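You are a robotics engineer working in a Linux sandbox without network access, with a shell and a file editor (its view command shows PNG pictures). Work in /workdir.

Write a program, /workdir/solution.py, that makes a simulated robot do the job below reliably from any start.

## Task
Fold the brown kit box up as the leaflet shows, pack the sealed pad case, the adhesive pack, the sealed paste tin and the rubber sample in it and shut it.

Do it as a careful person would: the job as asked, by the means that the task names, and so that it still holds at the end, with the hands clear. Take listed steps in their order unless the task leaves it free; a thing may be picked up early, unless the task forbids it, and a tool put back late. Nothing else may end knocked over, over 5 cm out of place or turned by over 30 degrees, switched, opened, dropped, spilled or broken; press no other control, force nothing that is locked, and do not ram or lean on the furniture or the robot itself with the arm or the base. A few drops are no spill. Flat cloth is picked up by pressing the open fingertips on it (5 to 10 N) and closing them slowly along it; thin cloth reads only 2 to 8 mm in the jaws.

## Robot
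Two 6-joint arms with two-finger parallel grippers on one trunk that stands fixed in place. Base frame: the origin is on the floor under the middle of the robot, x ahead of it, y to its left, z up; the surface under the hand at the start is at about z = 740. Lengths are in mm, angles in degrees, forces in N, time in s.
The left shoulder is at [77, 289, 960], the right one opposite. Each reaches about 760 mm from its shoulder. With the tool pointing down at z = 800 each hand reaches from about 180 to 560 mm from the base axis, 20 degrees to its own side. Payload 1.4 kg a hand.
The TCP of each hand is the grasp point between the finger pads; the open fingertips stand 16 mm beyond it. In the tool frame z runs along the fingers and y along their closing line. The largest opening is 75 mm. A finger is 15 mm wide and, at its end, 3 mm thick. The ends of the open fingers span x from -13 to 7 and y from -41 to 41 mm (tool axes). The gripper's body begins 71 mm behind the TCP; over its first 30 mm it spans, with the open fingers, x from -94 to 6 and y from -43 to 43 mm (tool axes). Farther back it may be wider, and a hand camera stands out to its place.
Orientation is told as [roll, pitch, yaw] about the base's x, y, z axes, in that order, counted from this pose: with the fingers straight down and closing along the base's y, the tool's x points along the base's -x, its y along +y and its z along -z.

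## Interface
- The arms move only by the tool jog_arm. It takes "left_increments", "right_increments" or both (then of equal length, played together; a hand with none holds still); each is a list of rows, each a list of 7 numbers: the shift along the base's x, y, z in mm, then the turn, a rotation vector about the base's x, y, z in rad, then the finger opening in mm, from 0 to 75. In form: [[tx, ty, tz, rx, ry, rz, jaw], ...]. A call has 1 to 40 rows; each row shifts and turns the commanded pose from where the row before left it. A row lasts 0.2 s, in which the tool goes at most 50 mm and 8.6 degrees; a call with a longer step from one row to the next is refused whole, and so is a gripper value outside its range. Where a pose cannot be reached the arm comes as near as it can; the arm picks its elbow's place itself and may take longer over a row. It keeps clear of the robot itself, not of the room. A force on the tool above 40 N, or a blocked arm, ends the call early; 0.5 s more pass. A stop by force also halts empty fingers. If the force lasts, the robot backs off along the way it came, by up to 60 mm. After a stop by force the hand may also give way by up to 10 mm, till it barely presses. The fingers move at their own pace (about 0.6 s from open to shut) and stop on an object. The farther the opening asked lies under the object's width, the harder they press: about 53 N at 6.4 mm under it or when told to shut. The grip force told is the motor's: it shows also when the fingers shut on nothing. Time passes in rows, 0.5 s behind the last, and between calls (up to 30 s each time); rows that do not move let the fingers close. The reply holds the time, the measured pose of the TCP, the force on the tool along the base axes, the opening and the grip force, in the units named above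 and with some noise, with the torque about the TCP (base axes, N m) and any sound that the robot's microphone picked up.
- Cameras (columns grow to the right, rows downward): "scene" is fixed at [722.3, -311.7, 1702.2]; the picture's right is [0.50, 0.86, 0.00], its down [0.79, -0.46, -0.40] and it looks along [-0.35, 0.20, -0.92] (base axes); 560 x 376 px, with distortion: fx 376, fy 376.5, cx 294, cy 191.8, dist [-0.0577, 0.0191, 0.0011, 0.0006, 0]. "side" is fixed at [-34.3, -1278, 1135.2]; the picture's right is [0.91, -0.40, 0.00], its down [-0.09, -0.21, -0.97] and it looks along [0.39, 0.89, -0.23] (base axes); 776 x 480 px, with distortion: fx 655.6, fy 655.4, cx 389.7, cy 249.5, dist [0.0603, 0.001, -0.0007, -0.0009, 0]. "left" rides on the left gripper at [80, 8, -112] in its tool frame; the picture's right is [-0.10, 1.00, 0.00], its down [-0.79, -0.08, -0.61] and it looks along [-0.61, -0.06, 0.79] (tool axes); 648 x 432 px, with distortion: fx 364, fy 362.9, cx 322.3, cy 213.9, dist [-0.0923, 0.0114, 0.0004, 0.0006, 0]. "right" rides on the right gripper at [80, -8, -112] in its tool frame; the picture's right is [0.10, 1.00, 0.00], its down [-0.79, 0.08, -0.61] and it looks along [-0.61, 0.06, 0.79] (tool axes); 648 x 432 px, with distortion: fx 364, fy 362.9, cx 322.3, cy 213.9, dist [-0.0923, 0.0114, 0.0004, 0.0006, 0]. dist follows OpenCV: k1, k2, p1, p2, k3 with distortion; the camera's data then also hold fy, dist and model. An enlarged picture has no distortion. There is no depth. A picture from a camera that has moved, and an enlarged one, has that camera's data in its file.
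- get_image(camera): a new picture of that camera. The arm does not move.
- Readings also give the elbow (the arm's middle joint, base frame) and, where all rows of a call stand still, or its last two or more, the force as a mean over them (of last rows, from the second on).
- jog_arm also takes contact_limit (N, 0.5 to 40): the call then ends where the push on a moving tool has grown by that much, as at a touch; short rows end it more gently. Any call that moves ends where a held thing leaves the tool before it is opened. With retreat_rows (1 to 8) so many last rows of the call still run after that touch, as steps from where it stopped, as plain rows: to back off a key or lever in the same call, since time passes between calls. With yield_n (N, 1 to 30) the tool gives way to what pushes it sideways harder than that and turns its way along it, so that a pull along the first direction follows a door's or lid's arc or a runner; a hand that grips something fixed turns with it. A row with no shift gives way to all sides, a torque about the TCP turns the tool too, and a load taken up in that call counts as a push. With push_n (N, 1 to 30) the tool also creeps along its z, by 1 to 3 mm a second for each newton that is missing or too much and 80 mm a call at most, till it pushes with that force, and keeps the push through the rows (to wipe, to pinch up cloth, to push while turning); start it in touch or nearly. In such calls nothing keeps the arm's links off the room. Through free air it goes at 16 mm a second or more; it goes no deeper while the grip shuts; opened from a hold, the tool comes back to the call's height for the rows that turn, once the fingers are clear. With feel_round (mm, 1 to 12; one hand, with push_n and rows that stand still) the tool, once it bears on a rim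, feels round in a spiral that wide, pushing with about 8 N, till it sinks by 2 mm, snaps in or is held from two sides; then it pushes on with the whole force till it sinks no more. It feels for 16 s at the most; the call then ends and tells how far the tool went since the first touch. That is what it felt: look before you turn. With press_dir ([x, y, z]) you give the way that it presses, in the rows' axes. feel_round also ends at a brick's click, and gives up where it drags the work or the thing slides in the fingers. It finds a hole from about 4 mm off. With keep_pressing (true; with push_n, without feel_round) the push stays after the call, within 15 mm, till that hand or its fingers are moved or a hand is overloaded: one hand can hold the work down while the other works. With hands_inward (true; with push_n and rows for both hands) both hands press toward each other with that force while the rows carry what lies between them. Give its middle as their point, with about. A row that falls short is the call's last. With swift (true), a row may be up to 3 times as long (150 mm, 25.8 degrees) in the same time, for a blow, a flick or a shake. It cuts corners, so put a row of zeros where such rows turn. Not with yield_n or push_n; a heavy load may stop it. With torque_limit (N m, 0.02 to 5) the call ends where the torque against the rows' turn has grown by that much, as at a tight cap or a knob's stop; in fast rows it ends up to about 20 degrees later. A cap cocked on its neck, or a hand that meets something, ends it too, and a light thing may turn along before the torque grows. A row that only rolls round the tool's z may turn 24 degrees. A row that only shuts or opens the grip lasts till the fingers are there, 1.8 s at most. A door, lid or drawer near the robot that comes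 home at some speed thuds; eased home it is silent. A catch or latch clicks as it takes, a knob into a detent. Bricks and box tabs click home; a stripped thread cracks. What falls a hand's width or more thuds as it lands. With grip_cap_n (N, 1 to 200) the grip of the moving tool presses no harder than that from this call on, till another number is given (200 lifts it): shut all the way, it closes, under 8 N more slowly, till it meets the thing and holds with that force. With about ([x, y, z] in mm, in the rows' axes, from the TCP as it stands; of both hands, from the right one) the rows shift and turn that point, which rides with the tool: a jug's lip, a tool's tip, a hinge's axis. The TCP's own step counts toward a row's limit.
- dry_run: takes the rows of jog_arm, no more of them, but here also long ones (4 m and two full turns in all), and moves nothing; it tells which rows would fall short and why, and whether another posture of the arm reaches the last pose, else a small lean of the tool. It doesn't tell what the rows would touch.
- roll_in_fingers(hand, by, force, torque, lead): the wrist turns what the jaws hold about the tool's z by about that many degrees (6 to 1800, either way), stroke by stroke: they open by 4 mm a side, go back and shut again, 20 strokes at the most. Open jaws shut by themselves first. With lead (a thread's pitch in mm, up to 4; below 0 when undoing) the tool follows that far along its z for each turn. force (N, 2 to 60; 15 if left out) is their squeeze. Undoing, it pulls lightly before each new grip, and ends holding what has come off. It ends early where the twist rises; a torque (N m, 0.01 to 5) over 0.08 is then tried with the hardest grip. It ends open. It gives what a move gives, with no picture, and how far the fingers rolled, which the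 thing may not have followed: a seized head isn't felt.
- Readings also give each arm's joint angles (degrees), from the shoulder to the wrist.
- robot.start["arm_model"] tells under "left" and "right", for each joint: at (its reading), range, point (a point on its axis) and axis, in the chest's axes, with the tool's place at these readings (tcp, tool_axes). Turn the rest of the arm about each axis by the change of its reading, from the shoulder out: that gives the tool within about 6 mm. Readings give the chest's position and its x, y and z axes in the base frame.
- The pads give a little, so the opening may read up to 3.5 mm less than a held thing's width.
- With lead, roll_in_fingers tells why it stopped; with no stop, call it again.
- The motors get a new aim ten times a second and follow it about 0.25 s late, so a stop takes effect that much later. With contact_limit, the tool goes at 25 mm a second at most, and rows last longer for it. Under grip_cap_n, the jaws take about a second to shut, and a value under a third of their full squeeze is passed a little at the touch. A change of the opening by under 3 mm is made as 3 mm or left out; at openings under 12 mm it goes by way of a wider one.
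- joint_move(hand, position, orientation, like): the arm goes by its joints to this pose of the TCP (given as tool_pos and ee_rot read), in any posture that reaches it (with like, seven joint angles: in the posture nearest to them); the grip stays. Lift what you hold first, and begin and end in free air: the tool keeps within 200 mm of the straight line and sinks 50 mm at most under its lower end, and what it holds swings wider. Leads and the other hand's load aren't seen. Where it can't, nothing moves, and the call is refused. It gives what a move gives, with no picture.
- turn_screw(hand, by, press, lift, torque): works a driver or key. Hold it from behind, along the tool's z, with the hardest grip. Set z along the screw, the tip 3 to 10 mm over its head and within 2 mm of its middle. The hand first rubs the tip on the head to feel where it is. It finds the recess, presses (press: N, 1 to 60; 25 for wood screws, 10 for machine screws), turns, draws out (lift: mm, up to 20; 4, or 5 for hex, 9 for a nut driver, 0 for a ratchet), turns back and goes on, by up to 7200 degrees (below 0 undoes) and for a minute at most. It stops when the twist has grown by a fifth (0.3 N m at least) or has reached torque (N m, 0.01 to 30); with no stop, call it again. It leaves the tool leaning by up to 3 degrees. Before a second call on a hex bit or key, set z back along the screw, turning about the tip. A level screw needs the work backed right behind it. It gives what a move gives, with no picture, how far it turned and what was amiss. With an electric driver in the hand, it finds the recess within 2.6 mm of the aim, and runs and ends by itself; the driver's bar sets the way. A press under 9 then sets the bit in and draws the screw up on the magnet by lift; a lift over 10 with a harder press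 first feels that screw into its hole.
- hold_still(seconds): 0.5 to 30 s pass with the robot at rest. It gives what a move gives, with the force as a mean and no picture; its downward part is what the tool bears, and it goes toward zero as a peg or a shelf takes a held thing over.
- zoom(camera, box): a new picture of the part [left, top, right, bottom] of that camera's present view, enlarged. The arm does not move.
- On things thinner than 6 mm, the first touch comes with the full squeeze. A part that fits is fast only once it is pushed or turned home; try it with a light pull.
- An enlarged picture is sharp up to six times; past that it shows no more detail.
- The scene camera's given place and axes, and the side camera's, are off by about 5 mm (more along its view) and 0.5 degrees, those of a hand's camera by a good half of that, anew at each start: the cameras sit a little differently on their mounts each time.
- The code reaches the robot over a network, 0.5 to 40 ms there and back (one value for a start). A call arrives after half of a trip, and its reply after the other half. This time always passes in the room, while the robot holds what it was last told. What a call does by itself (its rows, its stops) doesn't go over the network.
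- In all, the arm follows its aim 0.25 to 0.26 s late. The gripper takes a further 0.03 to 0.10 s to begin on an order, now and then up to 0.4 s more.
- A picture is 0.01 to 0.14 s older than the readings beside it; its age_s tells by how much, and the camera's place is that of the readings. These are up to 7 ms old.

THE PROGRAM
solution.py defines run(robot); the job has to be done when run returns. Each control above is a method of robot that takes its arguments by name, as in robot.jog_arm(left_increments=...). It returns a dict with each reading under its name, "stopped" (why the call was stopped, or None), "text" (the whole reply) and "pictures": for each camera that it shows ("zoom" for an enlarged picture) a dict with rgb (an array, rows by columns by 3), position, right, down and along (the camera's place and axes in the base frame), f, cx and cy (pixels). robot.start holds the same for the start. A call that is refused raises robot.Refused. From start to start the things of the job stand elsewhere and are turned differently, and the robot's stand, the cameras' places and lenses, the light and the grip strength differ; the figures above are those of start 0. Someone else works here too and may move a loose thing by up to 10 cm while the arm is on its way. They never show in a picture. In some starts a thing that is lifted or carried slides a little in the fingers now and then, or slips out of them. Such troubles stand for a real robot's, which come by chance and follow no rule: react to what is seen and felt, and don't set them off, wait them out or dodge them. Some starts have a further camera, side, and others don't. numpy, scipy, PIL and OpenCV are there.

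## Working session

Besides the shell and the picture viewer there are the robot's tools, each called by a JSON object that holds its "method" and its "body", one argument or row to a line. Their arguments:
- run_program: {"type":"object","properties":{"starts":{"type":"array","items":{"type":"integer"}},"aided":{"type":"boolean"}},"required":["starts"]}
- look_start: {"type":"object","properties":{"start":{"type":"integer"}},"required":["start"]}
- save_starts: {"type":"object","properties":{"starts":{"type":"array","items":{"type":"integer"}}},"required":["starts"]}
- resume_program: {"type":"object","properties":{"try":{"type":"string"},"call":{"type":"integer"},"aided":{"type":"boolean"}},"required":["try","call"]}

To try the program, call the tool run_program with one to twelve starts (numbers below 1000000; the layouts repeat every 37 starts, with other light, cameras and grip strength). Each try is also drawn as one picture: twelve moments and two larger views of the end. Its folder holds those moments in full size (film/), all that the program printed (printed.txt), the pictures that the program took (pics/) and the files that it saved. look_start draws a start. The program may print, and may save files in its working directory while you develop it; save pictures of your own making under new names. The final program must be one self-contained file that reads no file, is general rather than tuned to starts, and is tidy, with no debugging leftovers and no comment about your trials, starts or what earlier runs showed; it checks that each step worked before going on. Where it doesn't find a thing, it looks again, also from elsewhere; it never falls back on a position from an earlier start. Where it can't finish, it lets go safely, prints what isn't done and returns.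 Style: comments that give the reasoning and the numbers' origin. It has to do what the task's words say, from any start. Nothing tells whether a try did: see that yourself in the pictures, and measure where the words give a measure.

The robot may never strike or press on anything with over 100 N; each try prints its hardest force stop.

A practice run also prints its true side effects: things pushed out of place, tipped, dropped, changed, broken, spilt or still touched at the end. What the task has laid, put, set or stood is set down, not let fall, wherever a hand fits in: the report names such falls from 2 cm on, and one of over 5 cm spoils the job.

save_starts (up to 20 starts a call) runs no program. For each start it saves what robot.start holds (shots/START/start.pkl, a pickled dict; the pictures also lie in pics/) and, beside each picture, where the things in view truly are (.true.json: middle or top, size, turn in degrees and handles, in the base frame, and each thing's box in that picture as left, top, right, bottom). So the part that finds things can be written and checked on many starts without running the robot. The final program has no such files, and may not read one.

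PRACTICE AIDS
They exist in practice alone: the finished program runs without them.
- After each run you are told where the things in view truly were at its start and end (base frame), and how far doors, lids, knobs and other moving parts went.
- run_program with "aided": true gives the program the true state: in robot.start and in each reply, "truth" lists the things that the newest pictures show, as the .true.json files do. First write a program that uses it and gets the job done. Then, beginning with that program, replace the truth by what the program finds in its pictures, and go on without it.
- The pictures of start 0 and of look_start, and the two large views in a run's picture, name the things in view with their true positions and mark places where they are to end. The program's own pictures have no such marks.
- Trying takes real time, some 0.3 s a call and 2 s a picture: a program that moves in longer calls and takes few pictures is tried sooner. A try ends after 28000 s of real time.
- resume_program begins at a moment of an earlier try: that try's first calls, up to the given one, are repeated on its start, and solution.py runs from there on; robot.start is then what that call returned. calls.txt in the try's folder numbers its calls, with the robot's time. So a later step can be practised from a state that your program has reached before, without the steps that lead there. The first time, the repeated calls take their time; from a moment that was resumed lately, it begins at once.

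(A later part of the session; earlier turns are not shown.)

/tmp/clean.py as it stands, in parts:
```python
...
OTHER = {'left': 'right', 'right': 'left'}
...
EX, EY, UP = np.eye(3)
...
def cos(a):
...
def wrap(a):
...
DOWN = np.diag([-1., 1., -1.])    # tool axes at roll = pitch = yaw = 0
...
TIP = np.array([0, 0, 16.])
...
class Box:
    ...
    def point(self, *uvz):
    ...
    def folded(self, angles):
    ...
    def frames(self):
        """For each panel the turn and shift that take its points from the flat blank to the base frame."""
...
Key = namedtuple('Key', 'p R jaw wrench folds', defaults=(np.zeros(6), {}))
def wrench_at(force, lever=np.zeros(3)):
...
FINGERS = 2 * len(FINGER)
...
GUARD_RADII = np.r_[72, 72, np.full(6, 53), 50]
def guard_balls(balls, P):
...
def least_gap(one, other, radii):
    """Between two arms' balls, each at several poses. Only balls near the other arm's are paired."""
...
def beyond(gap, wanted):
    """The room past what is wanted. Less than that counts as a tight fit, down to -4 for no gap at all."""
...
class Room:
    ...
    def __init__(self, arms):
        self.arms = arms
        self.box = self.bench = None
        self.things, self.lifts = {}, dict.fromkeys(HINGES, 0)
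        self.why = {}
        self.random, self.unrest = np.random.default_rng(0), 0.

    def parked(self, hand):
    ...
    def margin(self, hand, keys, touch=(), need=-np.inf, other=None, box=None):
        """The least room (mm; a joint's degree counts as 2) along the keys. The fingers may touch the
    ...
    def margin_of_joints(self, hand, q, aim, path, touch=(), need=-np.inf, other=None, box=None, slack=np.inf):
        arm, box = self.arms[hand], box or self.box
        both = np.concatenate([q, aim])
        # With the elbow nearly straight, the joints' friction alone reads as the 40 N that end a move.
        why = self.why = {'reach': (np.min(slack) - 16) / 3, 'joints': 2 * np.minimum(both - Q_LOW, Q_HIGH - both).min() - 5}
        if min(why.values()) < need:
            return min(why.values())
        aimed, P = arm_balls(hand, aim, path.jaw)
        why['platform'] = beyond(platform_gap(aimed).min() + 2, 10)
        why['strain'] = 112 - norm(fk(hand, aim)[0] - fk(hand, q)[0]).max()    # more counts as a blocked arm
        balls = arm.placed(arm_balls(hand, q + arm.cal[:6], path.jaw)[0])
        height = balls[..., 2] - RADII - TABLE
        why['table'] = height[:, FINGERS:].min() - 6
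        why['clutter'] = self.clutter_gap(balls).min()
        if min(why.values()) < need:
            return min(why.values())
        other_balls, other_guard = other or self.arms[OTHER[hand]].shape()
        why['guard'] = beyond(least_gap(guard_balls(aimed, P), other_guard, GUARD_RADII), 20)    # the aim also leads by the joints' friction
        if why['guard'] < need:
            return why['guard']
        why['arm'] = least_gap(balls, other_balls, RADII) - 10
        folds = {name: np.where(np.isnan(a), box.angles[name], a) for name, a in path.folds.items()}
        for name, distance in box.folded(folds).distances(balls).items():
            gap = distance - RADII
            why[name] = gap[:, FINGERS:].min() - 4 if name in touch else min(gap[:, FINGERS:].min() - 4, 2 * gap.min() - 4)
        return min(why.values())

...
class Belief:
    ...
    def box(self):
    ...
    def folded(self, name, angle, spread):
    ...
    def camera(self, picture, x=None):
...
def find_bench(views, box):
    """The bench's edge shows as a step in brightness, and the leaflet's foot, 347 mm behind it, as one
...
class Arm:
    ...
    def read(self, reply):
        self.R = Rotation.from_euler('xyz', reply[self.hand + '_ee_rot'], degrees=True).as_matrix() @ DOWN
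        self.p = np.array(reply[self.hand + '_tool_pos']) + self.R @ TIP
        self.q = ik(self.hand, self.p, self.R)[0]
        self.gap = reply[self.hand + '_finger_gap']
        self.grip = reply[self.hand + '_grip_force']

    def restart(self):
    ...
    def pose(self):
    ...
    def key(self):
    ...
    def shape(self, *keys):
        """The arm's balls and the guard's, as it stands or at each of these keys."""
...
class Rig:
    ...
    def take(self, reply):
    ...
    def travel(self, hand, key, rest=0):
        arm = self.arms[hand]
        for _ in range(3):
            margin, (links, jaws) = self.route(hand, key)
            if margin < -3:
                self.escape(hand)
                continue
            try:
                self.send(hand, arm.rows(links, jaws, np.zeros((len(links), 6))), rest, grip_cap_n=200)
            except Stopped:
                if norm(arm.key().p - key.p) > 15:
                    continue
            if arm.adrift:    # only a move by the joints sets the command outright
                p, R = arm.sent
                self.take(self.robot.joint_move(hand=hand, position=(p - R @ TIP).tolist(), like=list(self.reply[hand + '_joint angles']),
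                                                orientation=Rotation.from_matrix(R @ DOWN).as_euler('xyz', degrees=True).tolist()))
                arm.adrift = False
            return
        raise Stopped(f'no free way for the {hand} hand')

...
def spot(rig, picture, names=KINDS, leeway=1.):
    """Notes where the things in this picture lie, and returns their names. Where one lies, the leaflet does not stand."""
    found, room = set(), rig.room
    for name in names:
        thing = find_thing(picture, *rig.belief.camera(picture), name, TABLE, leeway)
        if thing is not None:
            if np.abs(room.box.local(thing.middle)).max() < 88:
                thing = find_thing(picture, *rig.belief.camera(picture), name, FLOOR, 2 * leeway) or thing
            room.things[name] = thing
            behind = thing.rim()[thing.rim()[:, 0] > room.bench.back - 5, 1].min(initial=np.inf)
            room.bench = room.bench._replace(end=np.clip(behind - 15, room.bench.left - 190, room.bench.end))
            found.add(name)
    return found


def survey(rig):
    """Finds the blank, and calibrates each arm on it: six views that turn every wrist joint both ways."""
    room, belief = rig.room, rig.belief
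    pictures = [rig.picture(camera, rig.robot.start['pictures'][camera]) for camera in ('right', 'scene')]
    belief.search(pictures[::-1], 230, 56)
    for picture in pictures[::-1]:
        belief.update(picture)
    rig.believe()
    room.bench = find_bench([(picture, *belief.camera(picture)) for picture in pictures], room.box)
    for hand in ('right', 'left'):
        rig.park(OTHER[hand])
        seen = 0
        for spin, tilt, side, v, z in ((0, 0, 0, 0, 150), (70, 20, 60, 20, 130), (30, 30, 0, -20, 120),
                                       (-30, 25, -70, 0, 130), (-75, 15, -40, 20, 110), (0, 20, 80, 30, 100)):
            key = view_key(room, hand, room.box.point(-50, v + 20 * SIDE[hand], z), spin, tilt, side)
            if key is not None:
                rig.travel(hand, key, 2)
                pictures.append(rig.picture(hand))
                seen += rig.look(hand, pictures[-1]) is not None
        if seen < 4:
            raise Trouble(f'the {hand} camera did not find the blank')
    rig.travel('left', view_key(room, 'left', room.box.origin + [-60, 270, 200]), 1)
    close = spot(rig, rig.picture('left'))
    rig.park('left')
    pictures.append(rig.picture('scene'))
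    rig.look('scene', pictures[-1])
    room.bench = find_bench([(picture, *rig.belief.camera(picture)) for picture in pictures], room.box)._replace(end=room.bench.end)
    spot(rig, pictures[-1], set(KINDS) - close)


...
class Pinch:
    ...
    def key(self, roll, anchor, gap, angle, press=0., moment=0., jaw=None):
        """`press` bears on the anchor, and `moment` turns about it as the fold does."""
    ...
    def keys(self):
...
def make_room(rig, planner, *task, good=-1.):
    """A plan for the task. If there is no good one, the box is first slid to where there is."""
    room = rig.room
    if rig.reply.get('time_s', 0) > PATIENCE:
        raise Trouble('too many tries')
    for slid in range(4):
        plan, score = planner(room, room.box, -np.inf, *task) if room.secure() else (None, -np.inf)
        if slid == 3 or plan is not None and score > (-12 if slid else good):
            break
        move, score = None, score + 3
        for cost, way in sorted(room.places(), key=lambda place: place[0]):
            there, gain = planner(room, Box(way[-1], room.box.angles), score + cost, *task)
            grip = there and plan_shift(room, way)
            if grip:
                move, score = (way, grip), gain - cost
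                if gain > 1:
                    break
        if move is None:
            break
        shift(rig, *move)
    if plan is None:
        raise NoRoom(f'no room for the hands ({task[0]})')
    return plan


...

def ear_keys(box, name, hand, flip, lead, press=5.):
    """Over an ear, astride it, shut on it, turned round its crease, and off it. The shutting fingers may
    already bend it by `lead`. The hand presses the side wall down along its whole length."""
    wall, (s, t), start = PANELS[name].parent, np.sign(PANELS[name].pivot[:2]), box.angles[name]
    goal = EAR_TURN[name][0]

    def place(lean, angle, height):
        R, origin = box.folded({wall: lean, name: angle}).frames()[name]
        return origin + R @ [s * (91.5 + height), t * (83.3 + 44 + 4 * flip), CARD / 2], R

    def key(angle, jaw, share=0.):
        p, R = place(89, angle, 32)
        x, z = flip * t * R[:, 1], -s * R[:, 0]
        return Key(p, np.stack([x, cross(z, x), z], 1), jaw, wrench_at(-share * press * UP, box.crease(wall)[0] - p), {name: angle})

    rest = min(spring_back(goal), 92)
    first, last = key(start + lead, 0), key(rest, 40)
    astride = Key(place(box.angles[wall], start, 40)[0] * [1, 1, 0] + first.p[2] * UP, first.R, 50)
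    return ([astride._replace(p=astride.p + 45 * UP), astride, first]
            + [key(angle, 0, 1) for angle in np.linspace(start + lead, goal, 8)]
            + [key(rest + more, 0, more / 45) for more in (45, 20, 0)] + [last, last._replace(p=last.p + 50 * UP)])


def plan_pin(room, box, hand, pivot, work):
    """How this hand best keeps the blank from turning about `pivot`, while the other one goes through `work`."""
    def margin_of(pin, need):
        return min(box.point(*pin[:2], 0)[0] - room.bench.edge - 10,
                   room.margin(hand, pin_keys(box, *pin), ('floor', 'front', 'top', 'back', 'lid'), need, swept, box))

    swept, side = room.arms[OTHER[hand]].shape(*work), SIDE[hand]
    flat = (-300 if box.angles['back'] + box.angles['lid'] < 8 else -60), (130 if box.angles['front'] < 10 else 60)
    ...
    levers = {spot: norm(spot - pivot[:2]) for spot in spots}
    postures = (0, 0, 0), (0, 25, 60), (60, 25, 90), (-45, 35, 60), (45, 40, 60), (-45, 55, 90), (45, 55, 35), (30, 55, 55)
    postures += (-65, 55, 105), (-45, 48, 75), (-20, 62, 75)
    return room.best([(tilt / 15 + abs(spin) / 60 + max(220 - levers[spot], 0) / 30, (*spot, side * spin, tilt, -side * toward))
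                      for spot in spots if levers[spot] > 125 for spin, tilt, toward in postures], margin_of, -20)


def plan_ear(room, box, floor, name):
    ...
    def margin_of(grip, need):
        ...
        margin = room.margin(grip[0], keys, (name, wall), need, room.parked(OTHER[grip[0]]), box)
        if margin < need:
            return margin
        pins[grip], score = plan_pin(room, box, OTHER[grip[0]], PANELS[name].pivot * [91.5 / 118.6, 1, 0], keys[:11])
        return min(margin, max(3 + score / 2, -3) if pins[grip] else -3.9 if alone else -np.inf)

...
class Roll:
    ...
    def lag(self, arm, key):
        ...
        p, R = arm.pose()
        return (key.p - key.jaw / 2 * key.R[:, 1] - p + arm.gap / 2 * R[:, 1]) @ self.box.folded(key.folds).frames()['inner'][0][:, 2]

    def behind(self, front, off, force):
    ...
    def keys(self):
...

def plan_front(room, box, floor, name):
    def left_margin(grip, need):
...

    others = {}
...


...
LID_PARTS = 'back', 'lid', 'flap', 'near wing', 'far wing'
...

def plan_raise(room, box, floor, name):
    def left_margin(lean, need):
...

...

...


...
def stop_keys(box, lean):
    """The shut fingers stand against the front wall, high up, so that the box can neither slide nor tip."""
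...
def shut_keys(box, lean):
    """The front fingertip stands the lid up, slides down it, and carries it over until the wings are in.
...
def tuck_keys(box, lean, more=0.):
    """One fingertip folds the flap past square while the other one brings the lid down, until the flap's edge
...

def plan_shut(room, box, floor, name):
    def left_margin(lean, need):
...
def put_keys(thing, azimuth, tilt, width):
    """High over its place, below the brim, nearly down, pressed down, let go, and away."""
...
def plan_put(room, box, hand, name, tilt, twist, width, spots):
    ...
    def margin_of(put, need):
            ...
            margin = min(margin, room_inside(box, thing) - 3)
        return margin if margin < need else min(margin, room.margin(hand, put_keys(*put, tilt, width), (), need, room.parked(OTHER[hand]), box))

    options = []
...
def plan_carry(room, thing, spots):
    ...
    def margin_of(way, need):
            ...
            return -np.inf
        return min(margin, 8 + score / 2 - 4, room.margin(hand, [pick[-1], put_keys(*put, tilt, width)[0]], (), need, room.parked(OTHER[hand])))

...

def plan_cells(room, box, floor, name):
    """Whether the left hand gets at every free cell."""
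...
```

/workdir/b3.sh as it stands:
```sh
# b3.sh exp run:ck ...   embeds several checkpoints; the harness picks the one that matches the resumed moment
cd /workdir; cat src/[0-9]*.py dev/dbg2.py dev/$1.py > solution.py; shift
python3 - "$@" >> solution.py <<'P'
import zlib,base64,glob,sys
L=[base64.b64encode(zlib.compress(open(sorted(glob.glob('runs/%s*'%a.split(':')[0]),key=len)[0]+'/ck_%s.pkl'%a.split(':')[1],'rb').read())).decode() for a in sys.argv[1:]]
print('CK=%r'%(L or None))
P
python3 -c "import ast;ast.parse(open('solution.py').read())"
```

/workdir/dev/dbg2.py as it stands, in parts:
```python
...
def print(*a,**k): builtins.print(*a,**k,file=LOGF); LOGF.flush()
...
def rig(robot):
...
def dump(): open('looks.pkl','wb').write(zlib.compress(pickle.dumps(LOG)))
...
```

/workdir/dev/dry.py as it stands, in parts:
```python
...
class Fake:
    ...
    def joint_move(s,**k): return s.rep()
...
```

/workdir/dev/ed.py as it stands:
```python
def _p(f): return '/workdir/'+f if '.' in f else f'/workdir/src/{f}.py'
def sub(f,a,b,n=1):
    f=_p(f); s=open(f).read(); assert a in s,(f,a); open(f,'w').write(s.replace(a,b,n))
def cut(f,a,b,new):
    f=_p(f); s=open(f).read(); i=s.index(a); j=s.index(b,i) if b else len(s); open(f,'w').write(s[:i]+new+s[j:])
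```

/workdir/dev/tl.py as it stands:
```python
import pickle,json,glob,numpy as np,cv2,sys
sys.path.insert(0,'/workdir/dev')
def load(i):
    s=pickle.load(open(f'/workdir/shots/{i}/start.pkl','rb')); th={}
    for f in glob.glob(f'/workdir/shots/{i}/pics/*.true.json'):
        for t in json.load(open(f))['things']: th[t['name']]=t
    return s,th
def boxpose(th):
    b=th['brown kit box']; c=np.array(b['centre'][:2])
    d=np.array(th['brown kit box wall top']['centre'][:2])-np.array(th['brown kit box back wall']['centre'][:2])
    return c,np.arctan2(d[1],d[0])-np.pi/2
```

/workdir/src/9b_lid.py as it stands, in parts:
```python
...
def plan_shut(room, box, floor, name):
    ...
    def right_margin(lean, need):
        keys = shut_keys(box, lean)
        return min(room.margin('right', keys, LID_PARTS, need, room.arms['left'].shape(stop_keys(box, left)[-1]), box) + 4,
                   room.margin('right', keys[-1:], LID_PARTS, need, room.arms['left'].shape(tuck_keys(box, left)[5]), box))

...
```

```bash
cd /workdir; cat > dev/wrap.py <<'E'
# wraps lines over 120 columns inside brackets; checks that the AST stays the same
import sys,ast,io,tokenize
W=120
def once(src):
    lines=src.split('\n'); toks=list(tokenize.generate_tokens(io.StringIO(src).readline)); stack=[]; cand={}; moved={}
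    for i,t in enumerate(toks):
        if t.type==tokenize.OP and t.string in')]}': stack.pop()
        r,c=t.start; prev=toks[i-1]
        if stack and len(lines[r-1])>W and prev.end[0]==r and t.type not in(tokenize.NL,tokenize.COMMENT,tokenize.NEWLINE) and prev.type!=tokenize.NL:
            kind=None
            if t.string=='for': kind=0
            elif t.string in('if','and','or'): kind=.4
            elif prev.string==',' and t.string not in')]}': kind=.5
            elif t.string in'+-' and lines[r-1][c-1]==' ' and lines[r-1][c+1]==' ': kind=.9
            if kind is not None:
                ind=stack[-1][1]+1; n1=len(lines[r-1][:c].rstrip()); n2=ind+len(lines[r-1])-c
                if n1<=W and c>ind+4: cand.setdefault(r,[]).append((len(stack)+kind+2.5*(n2>W)+ind/90+(len(lines[r-1])-c<9)*.6-c/400,c,ind))
        if t.type==tokenize.OP and t.string in'([{': stack.append(t.start)
    for r in sorted(cand):
        if len(lines[r-1])<=W: continue
        _,c,ind=min(cand[r]); l=lines[r-1]; lines[r-1:r]=[l[:c].rstrip(),' '*ind+l[c:]]; return '\n'.join(lines)
src=open(sys.argv[1]).read(); a=ast.dump(ast.parse(src))
while True:
    n=once(src)
    if n is None: break
    src=n
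assert ast.dump(ast.parse(src))==a
open(sys.argv[1],'w').write(src); print('still long:',[(i+1,len(l)) for i,l in enumerate(src.split('\n')) if len(l)>W])
E
cat > bclean.sh <<'E'
cd /workdir; cat src/[0-9]*.py > solution.py; python3 dev/wrap.py solution.py
E
cat > /tmp/e3.py <<'E'
exec(open('/workdir/dev/ed.py').read())
import re
s=open('/workdir/src/3_plan.py').read()
s=s.replace("        self.why = {}\n","").replace("why = self.why = {","gaps = {").replace("why[","gaps[").replace("why.values","gaps.values")
s=s.replace("        gaps['guard'] = beyond(least_gap(guard_balls(aimed, P), other_guard, GUARD_RADII), 20)    # the aim also leads by the joints' friction\n",
"        # The guard goes by the aim, which also leads by the joints' friction.\n        gaps['guard'] = beyond(least_gap(guard_balls(aimed, P), other_guard, GUARD_RADII), 20)\n")
s=s.replace("""            gaps[name] = gap[:, FINGERS:].min() - 4 if name in touch else min(gap[:, FINGERS:].min() - 4, 2 * gap.min() - 4)
""","""            gaps[name] = min(gap[:, FINGERS:].min(), np.inf if name in touch else 2 * gap.min()) - 4
""")
open('/workdir/src/3_plan.py','w').write(s)
s=open('/workdir/src/2_box.py').read(); s=re.sub(r'SLOTS = .*\n','',s); open('/workdir/src/2_box.py','w').write(s)
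sub('5_ctl',"        self.grip = reply[self.hand + '_grip_force']\n","")
sub('5_ctl',"""                self.take(self.robot.joint_move(hand=hand, position=(p - R @ TIP).tolist(), like=list(self.reply[hand + '_joint angles']),
                                                orientation=Rotation.from_matrix(R @ DOWN).as_euler('xyz', degrees=True).tolist()))
""","""                angles = Rotation.from_matrix(R @ DOWN).as_euler('xyz', degrees=True)
                self.take(self.robot.joint_move(hand=hand, position=(p - R @ TIP).tolist(), orientation=angles.tolist(),
                                                like=list(self.reply[hand + '_joint angles'])))
""")
sub('dev/dbg2.py',"A.grip,","b.reply[A.hand+'_grip_force'],",9)
sub('6_job','''    """Notes where the things in this picture lie, and returns their names. Where one lies, the leaflet does not stand."""''',
'''    """Notes where the things in this picture lie, and returns their names. Where one lies, no leaflet stands."""''')
sub('6_job',"""    room.bench = find_bench([(picture, *rig.belief.camera(picture)) for picture in pictures], room.box)._replace(end=room.bench.end)
""","""    views = [(picture, *rig.belief.camera(picture)) for picture in pictures]
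    room.bench = find_bench(views, room.box)._replace(end=room.bench.end)
""")
sub('8_ears',"def ear_keys(box, name, hand, flip, lead, press=5.):","def ear_keys(box, name, _hand, flip, lead, press=5.):")
sub('8_ears',"""    postures = (0, 0, 0), (0, 25, 60), (60, 25, 90), (-45, 35, 60), (45, 40, 60), (-45, 55, 90), (45, 55, 35), (30, 55, 55)
    postures += (-65, 55, 105), (-45, 48, 75), (-20, 62, 75)
""","""    postures = ((0, 0, 0), (0, 25, 60), (60, 25, 90), (-45, 35, 60), (45, 40, 60), (-45, 55, 90),
                (45, 55, 35), (30, 55, 55), (-65, 55, 105), (-45, 48, 75), (-20, 62, 75))
""")
for f,n in (('9_front','plan_front'),('9b_lid','plan_raise'),('9b_lid','plan_shut'),('9c_pack','plan_cells')):
    sub(f,f'def {n}(room, box, floor, name):',f'def {n}(room, box, floor, _name):')
sub('7_pinch','''    """A plan for the task. If there is no good one, the box is first slid to where there is."""''',
'''    """A plan for the task. If there is no good one, the box is first slid to where there is. A planner takes the
    room, a box, the score to beat and the task, which begins with its name; it returns a plan and its score."""''')
sub('9c_pack',"min(margin, 8 + score / 2 - 4,","min(margin, 4 + score / 2,")
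sub('9c_pack',"        return margin if margin < need else min(margin, room.margin(hand, put_keys(*put, tilt, width), (), need, room.parked(OTHER[hand]), box))\n",
"        if margin < need:\n            return margin\n        return min(margin, room.margin(hand, put_keys(*put, tilt, width), (), need, room.parked(OTHER[hand]), box))\n")
sub('9_front',"        return (key.p - key.jaw / 2 * key.R[:, 1] - p + arm.gap / 2 * R[:, 1]) @ self.box.folded(key.folds).frames()['inner'][0][:, 2]\n",
"        normal = self.box.folded(key.folds).frames()['inner'][0][:, 2]\n        return (key.p - key.jaw / 2 * key.R[:, 1] - p + arm.gap / 2 * R[:, 1]) @ normal\n")
E
python3 /tmp/e3.py; cp solution.py /tmp/harness_prev.py; cat src/[0-9]*.py > /tmp/clean.py; cp /tmp/clean.py /tmp/clean0.py; python3 dev/wrap.py /tmp/clean.py; diff /tmp/clean0.py /tmp/clean.py | grep "^>" | head -130 | cut -c3-; cat /tmp/dry/out0.txt /tmp/dry/out1.txt | cut -c1-60 | tr '\n' ' '
```

```text
still long: []
                        yield legs.sum() / 55 + abs(yaw) / 6 + nudge / 8, way[1:][np.r_[legs[1:] > 3,
                                                                                        True] & (legs.cumsum() > 3)]
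    return Fit(score, change, information, found[wide].sum() / max(wide.sum(), 20),
               (sought >= 8) & (hits < .55 * sought))
            scores = np.array([sum(sample(evidence,
                                          picture.pixels(places[:, None] + points @ turn(yaw * UP).T, eye, axes))
        return Thing(self.name,
                     [*box.point(*before.local(self.middle))[:2], self.pose[2] + box.pose[2] - before.pose[2]], FLOOR)
    pixels = picture.pixels(np.stack(np.broadcast_arrays(edge + np.arange(160, 270, 4)[:, None], ys, TABLE), -1),
                            eye, axes)
            self.take(self.robot.jog_arm(**{name + '_increments': own[i:i + 40] for name, own in plays.items()},
                                         **settings))
            rival.loosen('angles',
                         12. * CARRIES[fit.astray].any(0) * rival.loose * (rival.x[Belief.PART['angles']] > 3))
        key = Key(point + toward * share / 2,
                  tool(0, 40 * share, azimuth) @ DOWN @ tool(azimuth + spin, tilt, azimuth + side), 75)
        for dx, dy, z, spin, tilt, side in room.random.uniform([-120, -120, 75, -100, 0, 0],
                                                               [80, 120, 190, 100, 40, 360], (90, 6)):
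        if fit and all(rig.belief.doubt(name) < sure and (seen or not fit.astray[list(PANELS).index(name)])
                       for name in names):
SPAN = {'near': (0, -60, 60), 'far': (0, -60, 60), 'flap': (0, -55, 55), 'near wing': (0, -30, 30),
        'far wing': (0, -30, 30),
        stages = ((25 + self.depth * sin(self.start), 0, 0), (4, 0, 0), (-2, 1, .5), (0, .6 * self.press, .3),
                  (0, self.press, .12))
        return [self.key(LEVEL, (-self.inset, CARD / 2 + height), wide, self.start, press,
                         -share * press * wide * (self.start < 20))
        return [self.key(0, (self.depth * cos(self.start) / 2 - 30, self.depth * sin(self.start) + above), 60,
                         self.start)
            key = self.key(roll, (-self.inset, CARD / 2), gap, angle, self.press,
                           push * (radius + self.inset * cos(angle)))
                   room.margin(pinch.hand, pinch.keys(), pinch.touch, need, box=box,
                               other=room.parked(OTHER[pinch.hand])))
        ways = [((max(rolls) - roll) / 3, Climb, roll)
                for roll in rolls if angle < 50 or spring_back(90 + roll) >= enough]
        ways += [(3 + (Flatten.rolls[0] - roll) / 3, Flatten, roll)
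                 for roll in Flatten.rolls if angle >= 50 and 'wing' in name]
                      for hand, along, flip in product(HANDS if name == 'top' else ['right'], SPAN[name], (1, -1))],
                     margin_of, floor)
    return [Key(p + 80 * UP, R, jaw), Key(p + 6 * UP, R, jaw)] + [Key(p, R, jaw, wrench_at(-push * UP))
                                                                  for push in (1, 9)]
        return min(room.margin('right', slide_keys(box, *grip)[2 * (0 < i < len(way)):], touch, need, box=box,
                               other=room.parked('left'))
    grips = [(abs(grip[1]) / 50 + abs(grip[3]) / 5, grip)
             for grip in product(walls, (0, -50, 50), (1, -1), (0, 20, -20))]
                    rig.move('right', [key._replace(p=key.p + 5 * by_wall * UP, wrench=key.wrench + rub)
                                       for key in (start, keys[3])], 6)
        return Key(p, np.stack([x, cross(z, x), z], 1), jaw, wrench_at(-share * press * UP, box.crease(wall)[0] - p),
                   {name: angle})
    return room.best([(tilt / 15 + abs(spin) / 60 + max(220 - levers[spot], 0) / 30,
                       (*spot, side * spin, tilt, -side * toward))
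        return min(box.crease('near')[0][0] - room.bench.edge - 6,
                   room.margin('right', [aside(keys[0]), *keys], ['near'], need, swept, box))
        return Key(t + R @ [self.along, PANELS['front'].pivot[1] + 38, -off] - lever, axes, 75,
                   wrench_at(force * R[:, 2], lever), folds)
            return self.key(*self.start, 0, 42, 0,
                            0)._replace(p=self.box.point(self.along, out, height), wrench=wrench_at(push * (UP - v)))
            return ([near._replace(p=near.p - 75 * near.R[:, 2]), near]
                    + [self.behind(angle, 1, 4) for angle in ((front + 88) / 2, 88)]
        (_, foot, under), (_, edge, high) = (self.box.local(self.key(*self.start, radius, 42, 0, 0, off=0).p)
                                             for radius in (7, 50))
        return ([level(edge + 45, 65), level(edge + 14, low + 2), level(edge - 4, low),
                 level(max(edge - 16, foot + 2), low + 8, 2.5)]
                (89, 85, 10, 40, 20, None, 3, 2, 4), (89, 92, 25, 40, 10, None, 6, 1, 3),
                (89, 90, 50, 40, 0, None, 5.5, 2.5, 4),
    return [Key(p - 40 * R[:, 2], R, 0), Key(p + 6 * UP, R, 0)] + [Key(p, R, 0, wrench_at(-push * UP))
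                                                                   for push in (3, force)]
                      for along, lean, roll, spin in product(places, (0, 10, 20, -10, -20), (0, 10, 20), (-90, 90))],
                     margin_of, floor)
        margin = min(box.point(grip[0], 83, 0)[0] - room.bench.edge - 6,
                     room.margin('left', work, FRONT_PARTS, need, room.parked('right'), box))
    return Key(t + R @ [0, PANELS['lid'].pivot[1] - radius, -off], across(box, roll, lean), 0,
               wrench_at(force * R[:, 2]), folds)
    keys += [lid_key(box, lean, back, 8, 145, np.interp(back, [10, 45], [flat, 58]), 1.6)
             for back in np.linspace(0, 88, 7)]
        return room.margin('right', raise_keys(box, *grip), LID_PARTS, need,
                           room.arms['left'].shape(tilt_keys(box, left)[-1]),
    right, other = room.best([(abs(grip[0] + 30) / 10, grip) for grip in product((-22, -30, -38), (84, 76))],
                             right_margin, floor)
        return one._replace(p=one.p - gap / 2 * one.R[:, 1], jaw=gap,
                            wrench=wrench_at(one.wrench[:3], gap / 2 * one.R[:, 1]))
        keys = [key(back, lid, 135, 0, off=30), key(back, lid, 135, 0), key(max(80, back), lid + 8, 135, 1),
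                key(88, lid + 10, 55, 1.5)]
    return keys + [key(90, max(42, lid), 50, 2, 20), key(90, max(42, lid), 50, 2, 75), key(90, 62, 50, 1.8, 75),
                   key(90, 62, 50, 1.8, None)]
    return ([key(62, start, 40, press=0), key(62, start, 5, press=0), key(63, 70, press=0), key(65, 85, press=0),
             key(68, 106)]
        return min(room.margin('right', keys, LID_PARTS, need, room.arms['left'].shape(stop_keys(box, left)[-1]), box)
                   + 4,
                   room.margin('right', keys[-1:], LID_PARTS, need,
                               room.arms['left'].shape(tuck_keys(box, left)[5]), box))
    keys = [round_thing(thing, azimuth, tilt, width + wider, up)
            for wider, up in ((0, CARRY), (0, 34), (0, 10), (0, -1), (10, 0), (10, CARRY))]
    return [(abs(wrap(azimuth - ahead)) / 45 + abs(skew) / 4 + 2 * (across > 50), azimuth, twist, across)
            for azimuth, twist, across, skew in ways
    return [(2 * i, *cell) for i, cell in enumerate(cells)
            if all(norm((thing.middle - cell)[:2]) > 38 for thing in room.things.values())]
        return min(margin, 4 + score / 2,
                   room.margin(hand, [pick[-1], put_keys(*put, tilt, width)[0]], (), need, room.parked(OTHER[hand])))
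        return max(plan_put(room, box, 'left', 'paste tin', tilt, 0, 46, [(0, *cell[1:])])[1] - abs(tilt - 15) / 12
                   for tilt in (15, 30))
        for dx, dy, z, spin, tilt, side in room.random.uniform([-200, -150, 70, -110, 0, 0],
                                                               [100, 150, 240, 110, 40, 360], (700, 6)):
                    views.append((norm(eye - thing.middle) + 2000 * hidden + np.abs(q - arm.goal).max()
                                  + 60 * (hand == 'right'), hand, key))
        places += [Thing(name, [room.bench.edge + x, room.box.pose[1] + y, 0]) for y in (170, 320, 470)
                   for x in (70, 220, 370)]
    p = thing.middle + thing.axes @ [cos(azimuth - thing.pose[2]) * (width - length) / 2, 0,
                                     height / 2] - 5 * heading - 6 * R[:, 0]
                   room.bench.left - 10 - swept[..., 1].max(),
                   room.margin('left', draw_keys(thing, *draw), (), need, room.parked('right')))
23 DONE front=90 top=90 inner=90 back=87 lid=88 flap=75 near    cpu 107 sim 1184 19 [put_aside] DONE front=90 top=90 inner=90 back=87 lid=88     cpu 104 sim 1253 27 DONE front=90 top=90 inner=90 back=87 lid=88 flap=75 near    cpu 100 sim 1123 5 DONE front=90 top=90 inner=90 back=87 lid=88 flap=75 near=    cpu 85 sim 1122 16 DONE front=90 top=90 inner=90 back=87 lid=88 flap=75 near    cpu 78 sim 1169 
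```

```bash
cd /workdir; cat > /tmp/e4.py <<'E'
exec(open('/workdir/dev/ed.py').read())
sub('3_plan',"                        yield legs.sum() / 55 + abs(yaw) / 6 + nudge / 8, way[1:][np.r_[legs[1:] > 3, True] & (legs.cumsum() > 3)]\n",
"                        corners = np.r_[legs[1:] > 3, True] & (legs.cumsum() > 3)\n                        yield legs.sum() / 55 + abs(yaw) / 6 + nudge / 8, way[1:][corners]\n")
sub('7_pinch',"""SPAN = {'near': (0, -60, 60), 'far': (0, -60, 60), 'flap': (0, -55, 55), 'near wing': (0, -30, 30), 'far wing': (0, -30, 30),
        'top': (-50, 50)}    # the inner wall is taken by a tab""","""SPAN = {'near': (0, -60, 60), 'far': (0, -60, 60), 'flap': (0, -55, 55), 'near wing': (0, -30, 30),
        'far wing': (0, -30, 30), 'top': (-50, 50)}    # the inner wall is taken by a tab""")
sub('7_pinch',"    return [Key(p + 80 * UP, R, jaw), Key(p + 6 * UP, R, jaw)] + [Key(p, R, jaw, wrench_at(-push * UP)) for push in (1, 9)]",
"    return [Key(p + up * UP, R, jaw, wrench_at(-push * UP)) for up, push in ((80, 0), (6, 0), (0, 1), (0, 9))]")
sub('9_front',"            return self.key(*self.start, 0, 42, 0, 0)._replace(p=self.box.point(self.along, out, height), wrench=wrench_at(push * (UP - v)))",
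"            p = self.box.point(self.along, out, height)\n            return self.key(*self.start, 0, 42, 0, 0)._replace(p=p, wrench=wrench_at(push * (UP - v)))")
sub('9_front',"""                (89, 85, 10, 40, 20, None, 3, 2, 4), (89, 92, 25, 40, 10, None, 6, 1, 3), (89, 90, 50, 40, 0, None, 5.5, 2.5, 4),
                (89, 88, 72, 41, 0, None, 5, 3, 6)]""","""                (89, 85, 10, 40, 20, None, 3, 2, 4), (89, 92, 25, 40, 10, None, 6, 1, 3),
                (89, 90, 50, 40, 0, None, 5.5, 2.5, 4), (89, 88, 72, 41, 0, None, 5, 3, 6)]""")
sub('9_front',"    return [Key(p - 40 * R[:, 2], R, 0), Key(p + 6 * UP, R, 0)] + [Key(p, R, 0, wrench_at(-push * UP)) for push in (3, force)]",
"    return ([Key(p - 40 * R[:, 2], R, 0), Key(p + 6 * UP, R, 0)]\n            + [Key(p, R, 0, wrench_at(-push * UP)) for push in (3, force)])")
sub('9b_lid',"""        keys = shut_keys(box, lean)
        return min(room.margin('right', keys, LID_PARTS, need, room.arms['left'].shape(stop_keys(box, left)[-1]), box) + 4,
                   room.margin('right', keys[-1:], LID_PARTS, need, room.arms['left'].shape(tuck_keys(box, left)[5]), box))""",
"""        keys, shape = shut_keys(box, lean), room.arms['left'].shape
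        return min(room.margin('right', keys, LID_PARTS, need, shape(stop_keys(box, left)[-1]), box) + 4,
                   room.margin('right', keys[-1:], LID_PARTS, need, shape(tuck_keys(box, left)[5]), box))""")
sub('9c_pack',"    p = thing.middle + thing.axes @ [cos(azimuth - thing.pose[2]) * (width - length) / 2, 0, height / 2] - 5 * heading - 6 * R[:, 0]",
"    top = thing.middle + thing.axes @ [cos(azimuth - thing.pose[2]) * (width - length) / 2, 0, height / 2]\n    p = top - 5 * heading - 6 * R[:, 0]")
E
python3 /tmp/e4.py; sleep 240; cat /tmp/dry/out0.txt /tmp/dry/out1.txt | cut -c1-60 | tr '\n' ' '; pgrep -af dry.py; for i in 23 27 19; do grep "^ear\|^shift\|^carry\|no room\|^==" /tmp/dry/log$i.txt | cut -c1-90 | head -16; done
```

```text
shift [ 419. -192.    2.] ('floor', 0, -66, 20, 0, 20, 70) | 70/0/nan 70/0/nan 70/0/nan 70
shift [ 457. -192.    2.] ('far', 0, 1, 0) | 75/0/90 2/0/90 2/0/90 2/0/90 2/0/90 2/0/90 75
== raise the side walls top=15 near=70 far=90 ffe=-18 fbe=-18 [ 457. -192.    2.] [0. 0. 0
ear nbe ('right', -1, 0) (-35, 125, 0, 25, -60) | 2/0/0,70,y0 2/0/0,70,y0 50/0/0,70,y0 2/0
ear fbe ('right', 1, 0) (-72, 125, 0, 25, -60) | 2/0/-18,90,y0 2/0/-18,90,y0 50/0/-18,90,y
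shift [ 439. -168.   10.] ('near', 0, 1, 0) | 75/0/70 2/0/70 2/0/70 2/0/70 2/0/70 2/0/70 7
ear nfe ('right', -1, 0) (72, 125, -45, 55, -90) | 2/0/0,70,y0 2/0/0,70,y0 50/0/0,70,y0 2/
shift [ 421. -195.    0.] ('near', 0, 1, 0) | 75/0/70 2/0/70 2/0/70 2/0/70 2/0/70 2/0/70 7
ear ffe ('right', 1, 15) (-35, 125, 45, 55, -35) | 2/0/-18,90,y0 2/0/-18,90,y0 50/0/-18,90
== fold the ears in top=15 near=70 nfe=76 nbe=94 far=90 ffe=76 fbe=94 [ 421. -195.    0.] 
shift [ 461. -162.    0.] ('near', 0, 1, 0) | 75/0/70 2/0/70 2/0/70 2/0/70 2/0/70 2/0/70 7
== roll the front wall over front=90 top=90 inner=90 near=90 nfe=90 nbe=94 far=90 ffe=90 f
shift [ 441. -150.    0.] ('near', 0, -1, 0) | 75/0/90 2/0/90 2/0/90 2/0/90 2/0/90 75/0/90
shift [ 429. -114.  -24.] ('near', 0, 1, 0) | 75/0/90 2/0/90 2/0/90 2/0/90 2/0/90 75/0/90 
== fold the wings and the flap front=90 top=90 inner=90 flap=53 near=90 nfe=90 nbe=94 nw=9
== raise the lid front=90 top=90 inner=90 back=40 lid=8 flap=53 near=90 nfe=90 nbe=94 nw=9
shift [ 463. -231.  -24.] ('floor', 0, -66, 20, 0, 20, 70) | 70/0/nan 70/0/nan 70/0/nan 70
shift [ 461. -228.    0.] ('near', 0, 1, 0) | 75/0/70 2/0/70 2/0/70 2/0/70 2/0/70 2/0/70 7
== raise the side walls top=15 near=70 far=90 ffe=-18 fbe=-18 [ 461. -228.    0.] [0. 0. 0
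ear nbe ('right', -1, 0) (-35, 125, 0, 25, -60) | 2/0/0,70,y0 2/0/0,70,y0 50/0/0,70,y0 2/0
ear fbe ('right', 1, 0) (-72, 125, 0, 25, -60) | 2/0/-18,90,y0 2/0/-18,90,y0 50/0/-18,90,y
shift [ 441. -188.    0.] ('near', 0, 1, 0) | 75/0/70 2/0/70 2/0/70 2/0/70 2/0/70 2/0/70 7
ear nfe ('right', -1, 0) (72, 125, -45, 55, -90) | 2/0/0,70,y0 2/0/0,70,y0 50/0/0,70,y0 2/
shift [ 421. -228.    0.] ('near', 0, 1, 0) | 75/0/70 2/0/70 2/0/70 2/0/70 2/0/70 2/0/70 7
ear ffe ('right', 1, 15) (-35, 125, 45, 55, -35) | 2/0/-18,90,y0 2/0/-18,90,y0 50/0/-18,90
== fold the ears in top=15 near=70 nfe=76 nbe=94 far=90 ffe=76 fbe=94 [ 421. -228.    0.] 
shift [ 450. -185.  -12.] ('near', 0, 1, 0) | 75/0/70 2/0/70 2/0/70 2/0/70 2/0/70 2/0/70 7
== roll the front wall over front=90 top=90 inner=90 near=90 nfe=90 nbe=94 far=90 ffe=90 f
shift [ 455. -178.    0.] ('near', 0, 1, 0) | 75/0/90 2/0/90 2/0/90 2/0/90 2/0/90 75/0/90 
   no room at [ 455. -178.    0.] Bench(edge=np.float64(351.0), back=np.float64(698.0), ri
== fold the wings and the flap front=90 top=90 inner=90 flap=53 near=90 nfe=90 nbe=94 nw=9
== raise the lid front=90 top=90 inner=90 back=40 lid=8 flap=53 near=90 nfe=90 nbe=94 nw=9
shift [ 405. -245.  -30.] ('near', 0, 1, 0) | 75/0/73 2/0/73 2/0/73 2/0/73 2/0/73 75/0/73 
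== raise the side walls top=15 near=73 far=90 ffe=-18 fbe=-18 [ 405. -245.  -30.] [0. 0. 0
ear fbe ('right', 1, 0) (-35, 40, 45, 40, -60) | 2/0/-18,90,y0 2/0/-18,90,y0 50/0/-18,90,y
ear nbe ('right', -1, 30) (-72, 125, 0, 25, -60) | 2/0/0,73,y0 2/0/0,73,y0 50/0/0,73,y0 2/
   no room at [ 405. -245.  -30.] Bench(edge=np.float64(301.0), back=np.float64(648.0), ri
carry pad case[405.  -2. -73.] True left 15 46 -73 pad case[351.  58. -30.] -30 n138 [ 405
shift [ 411. -221.    0.] ('near', 0, 1, 0) | 75/0/73 2/0/73 2/0/73 2/0/73 2/0/73 2/0/73 7
ear nfe ('right', -1, 0) (72, 125, -45, 55, -90) | 2/0/0,73,y0 2/0/0,73,y0 50/0/0,73,y0 2/
shift [ 431. -221.    0.] ('near', 0, 1, 0) | 75/0/73 2/0/73 2/0/73 2/0/73 2/0/73 2/0/73 7
ear ffe ('right', 1, 15) (-35, 125, 45, 55, -35) | 2/0/-18,90,y0 2/0/-18,90,y0 50/0/-18,90
== fold the ears in top=15 near=73 nfe=76 nbe=94 far=90 ffe=76 fbe=94 [ 431. -221.    0.] 
shift [ 435. -213.  -12.] ('near', 0, 1, 0) | 75/0/73 2/0/73 2/0/73 2/0/73 2/0/73 2/0/73 7
== roll the front wall over front=90 top=90 inner=90 near=90 nfe=90 nbe=94 far=90 ffe=90 f
shift [ 440. -219.    0.] ('near', 0, 1, 0) | 75/0/90 2/0/90 2/0/90 2/0/90 2/0/90 2/0/90 7
shift [ 351. -219.    0.] ('far', 0, 1, 0) | 75/0/90 2/0/90 2/0/90 2/0/90 2/0/90 2/0/90 75
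shift [ 387. -169.    0.] ('far', 0, 1, 0) | 75/0/90 2/0/90 2/0/90 2/0/90 2/0/90 2/0/90 75
```

```bash
cd /workdir; pkill -f dry.py; sh b3.sh f1; LAST=1 python3 dev/dry.py 3 | tail -2 | cut -c1-100
cp -r src old/src_1545
```

```text
3 DONE 
   cpu 0 sim 5
```

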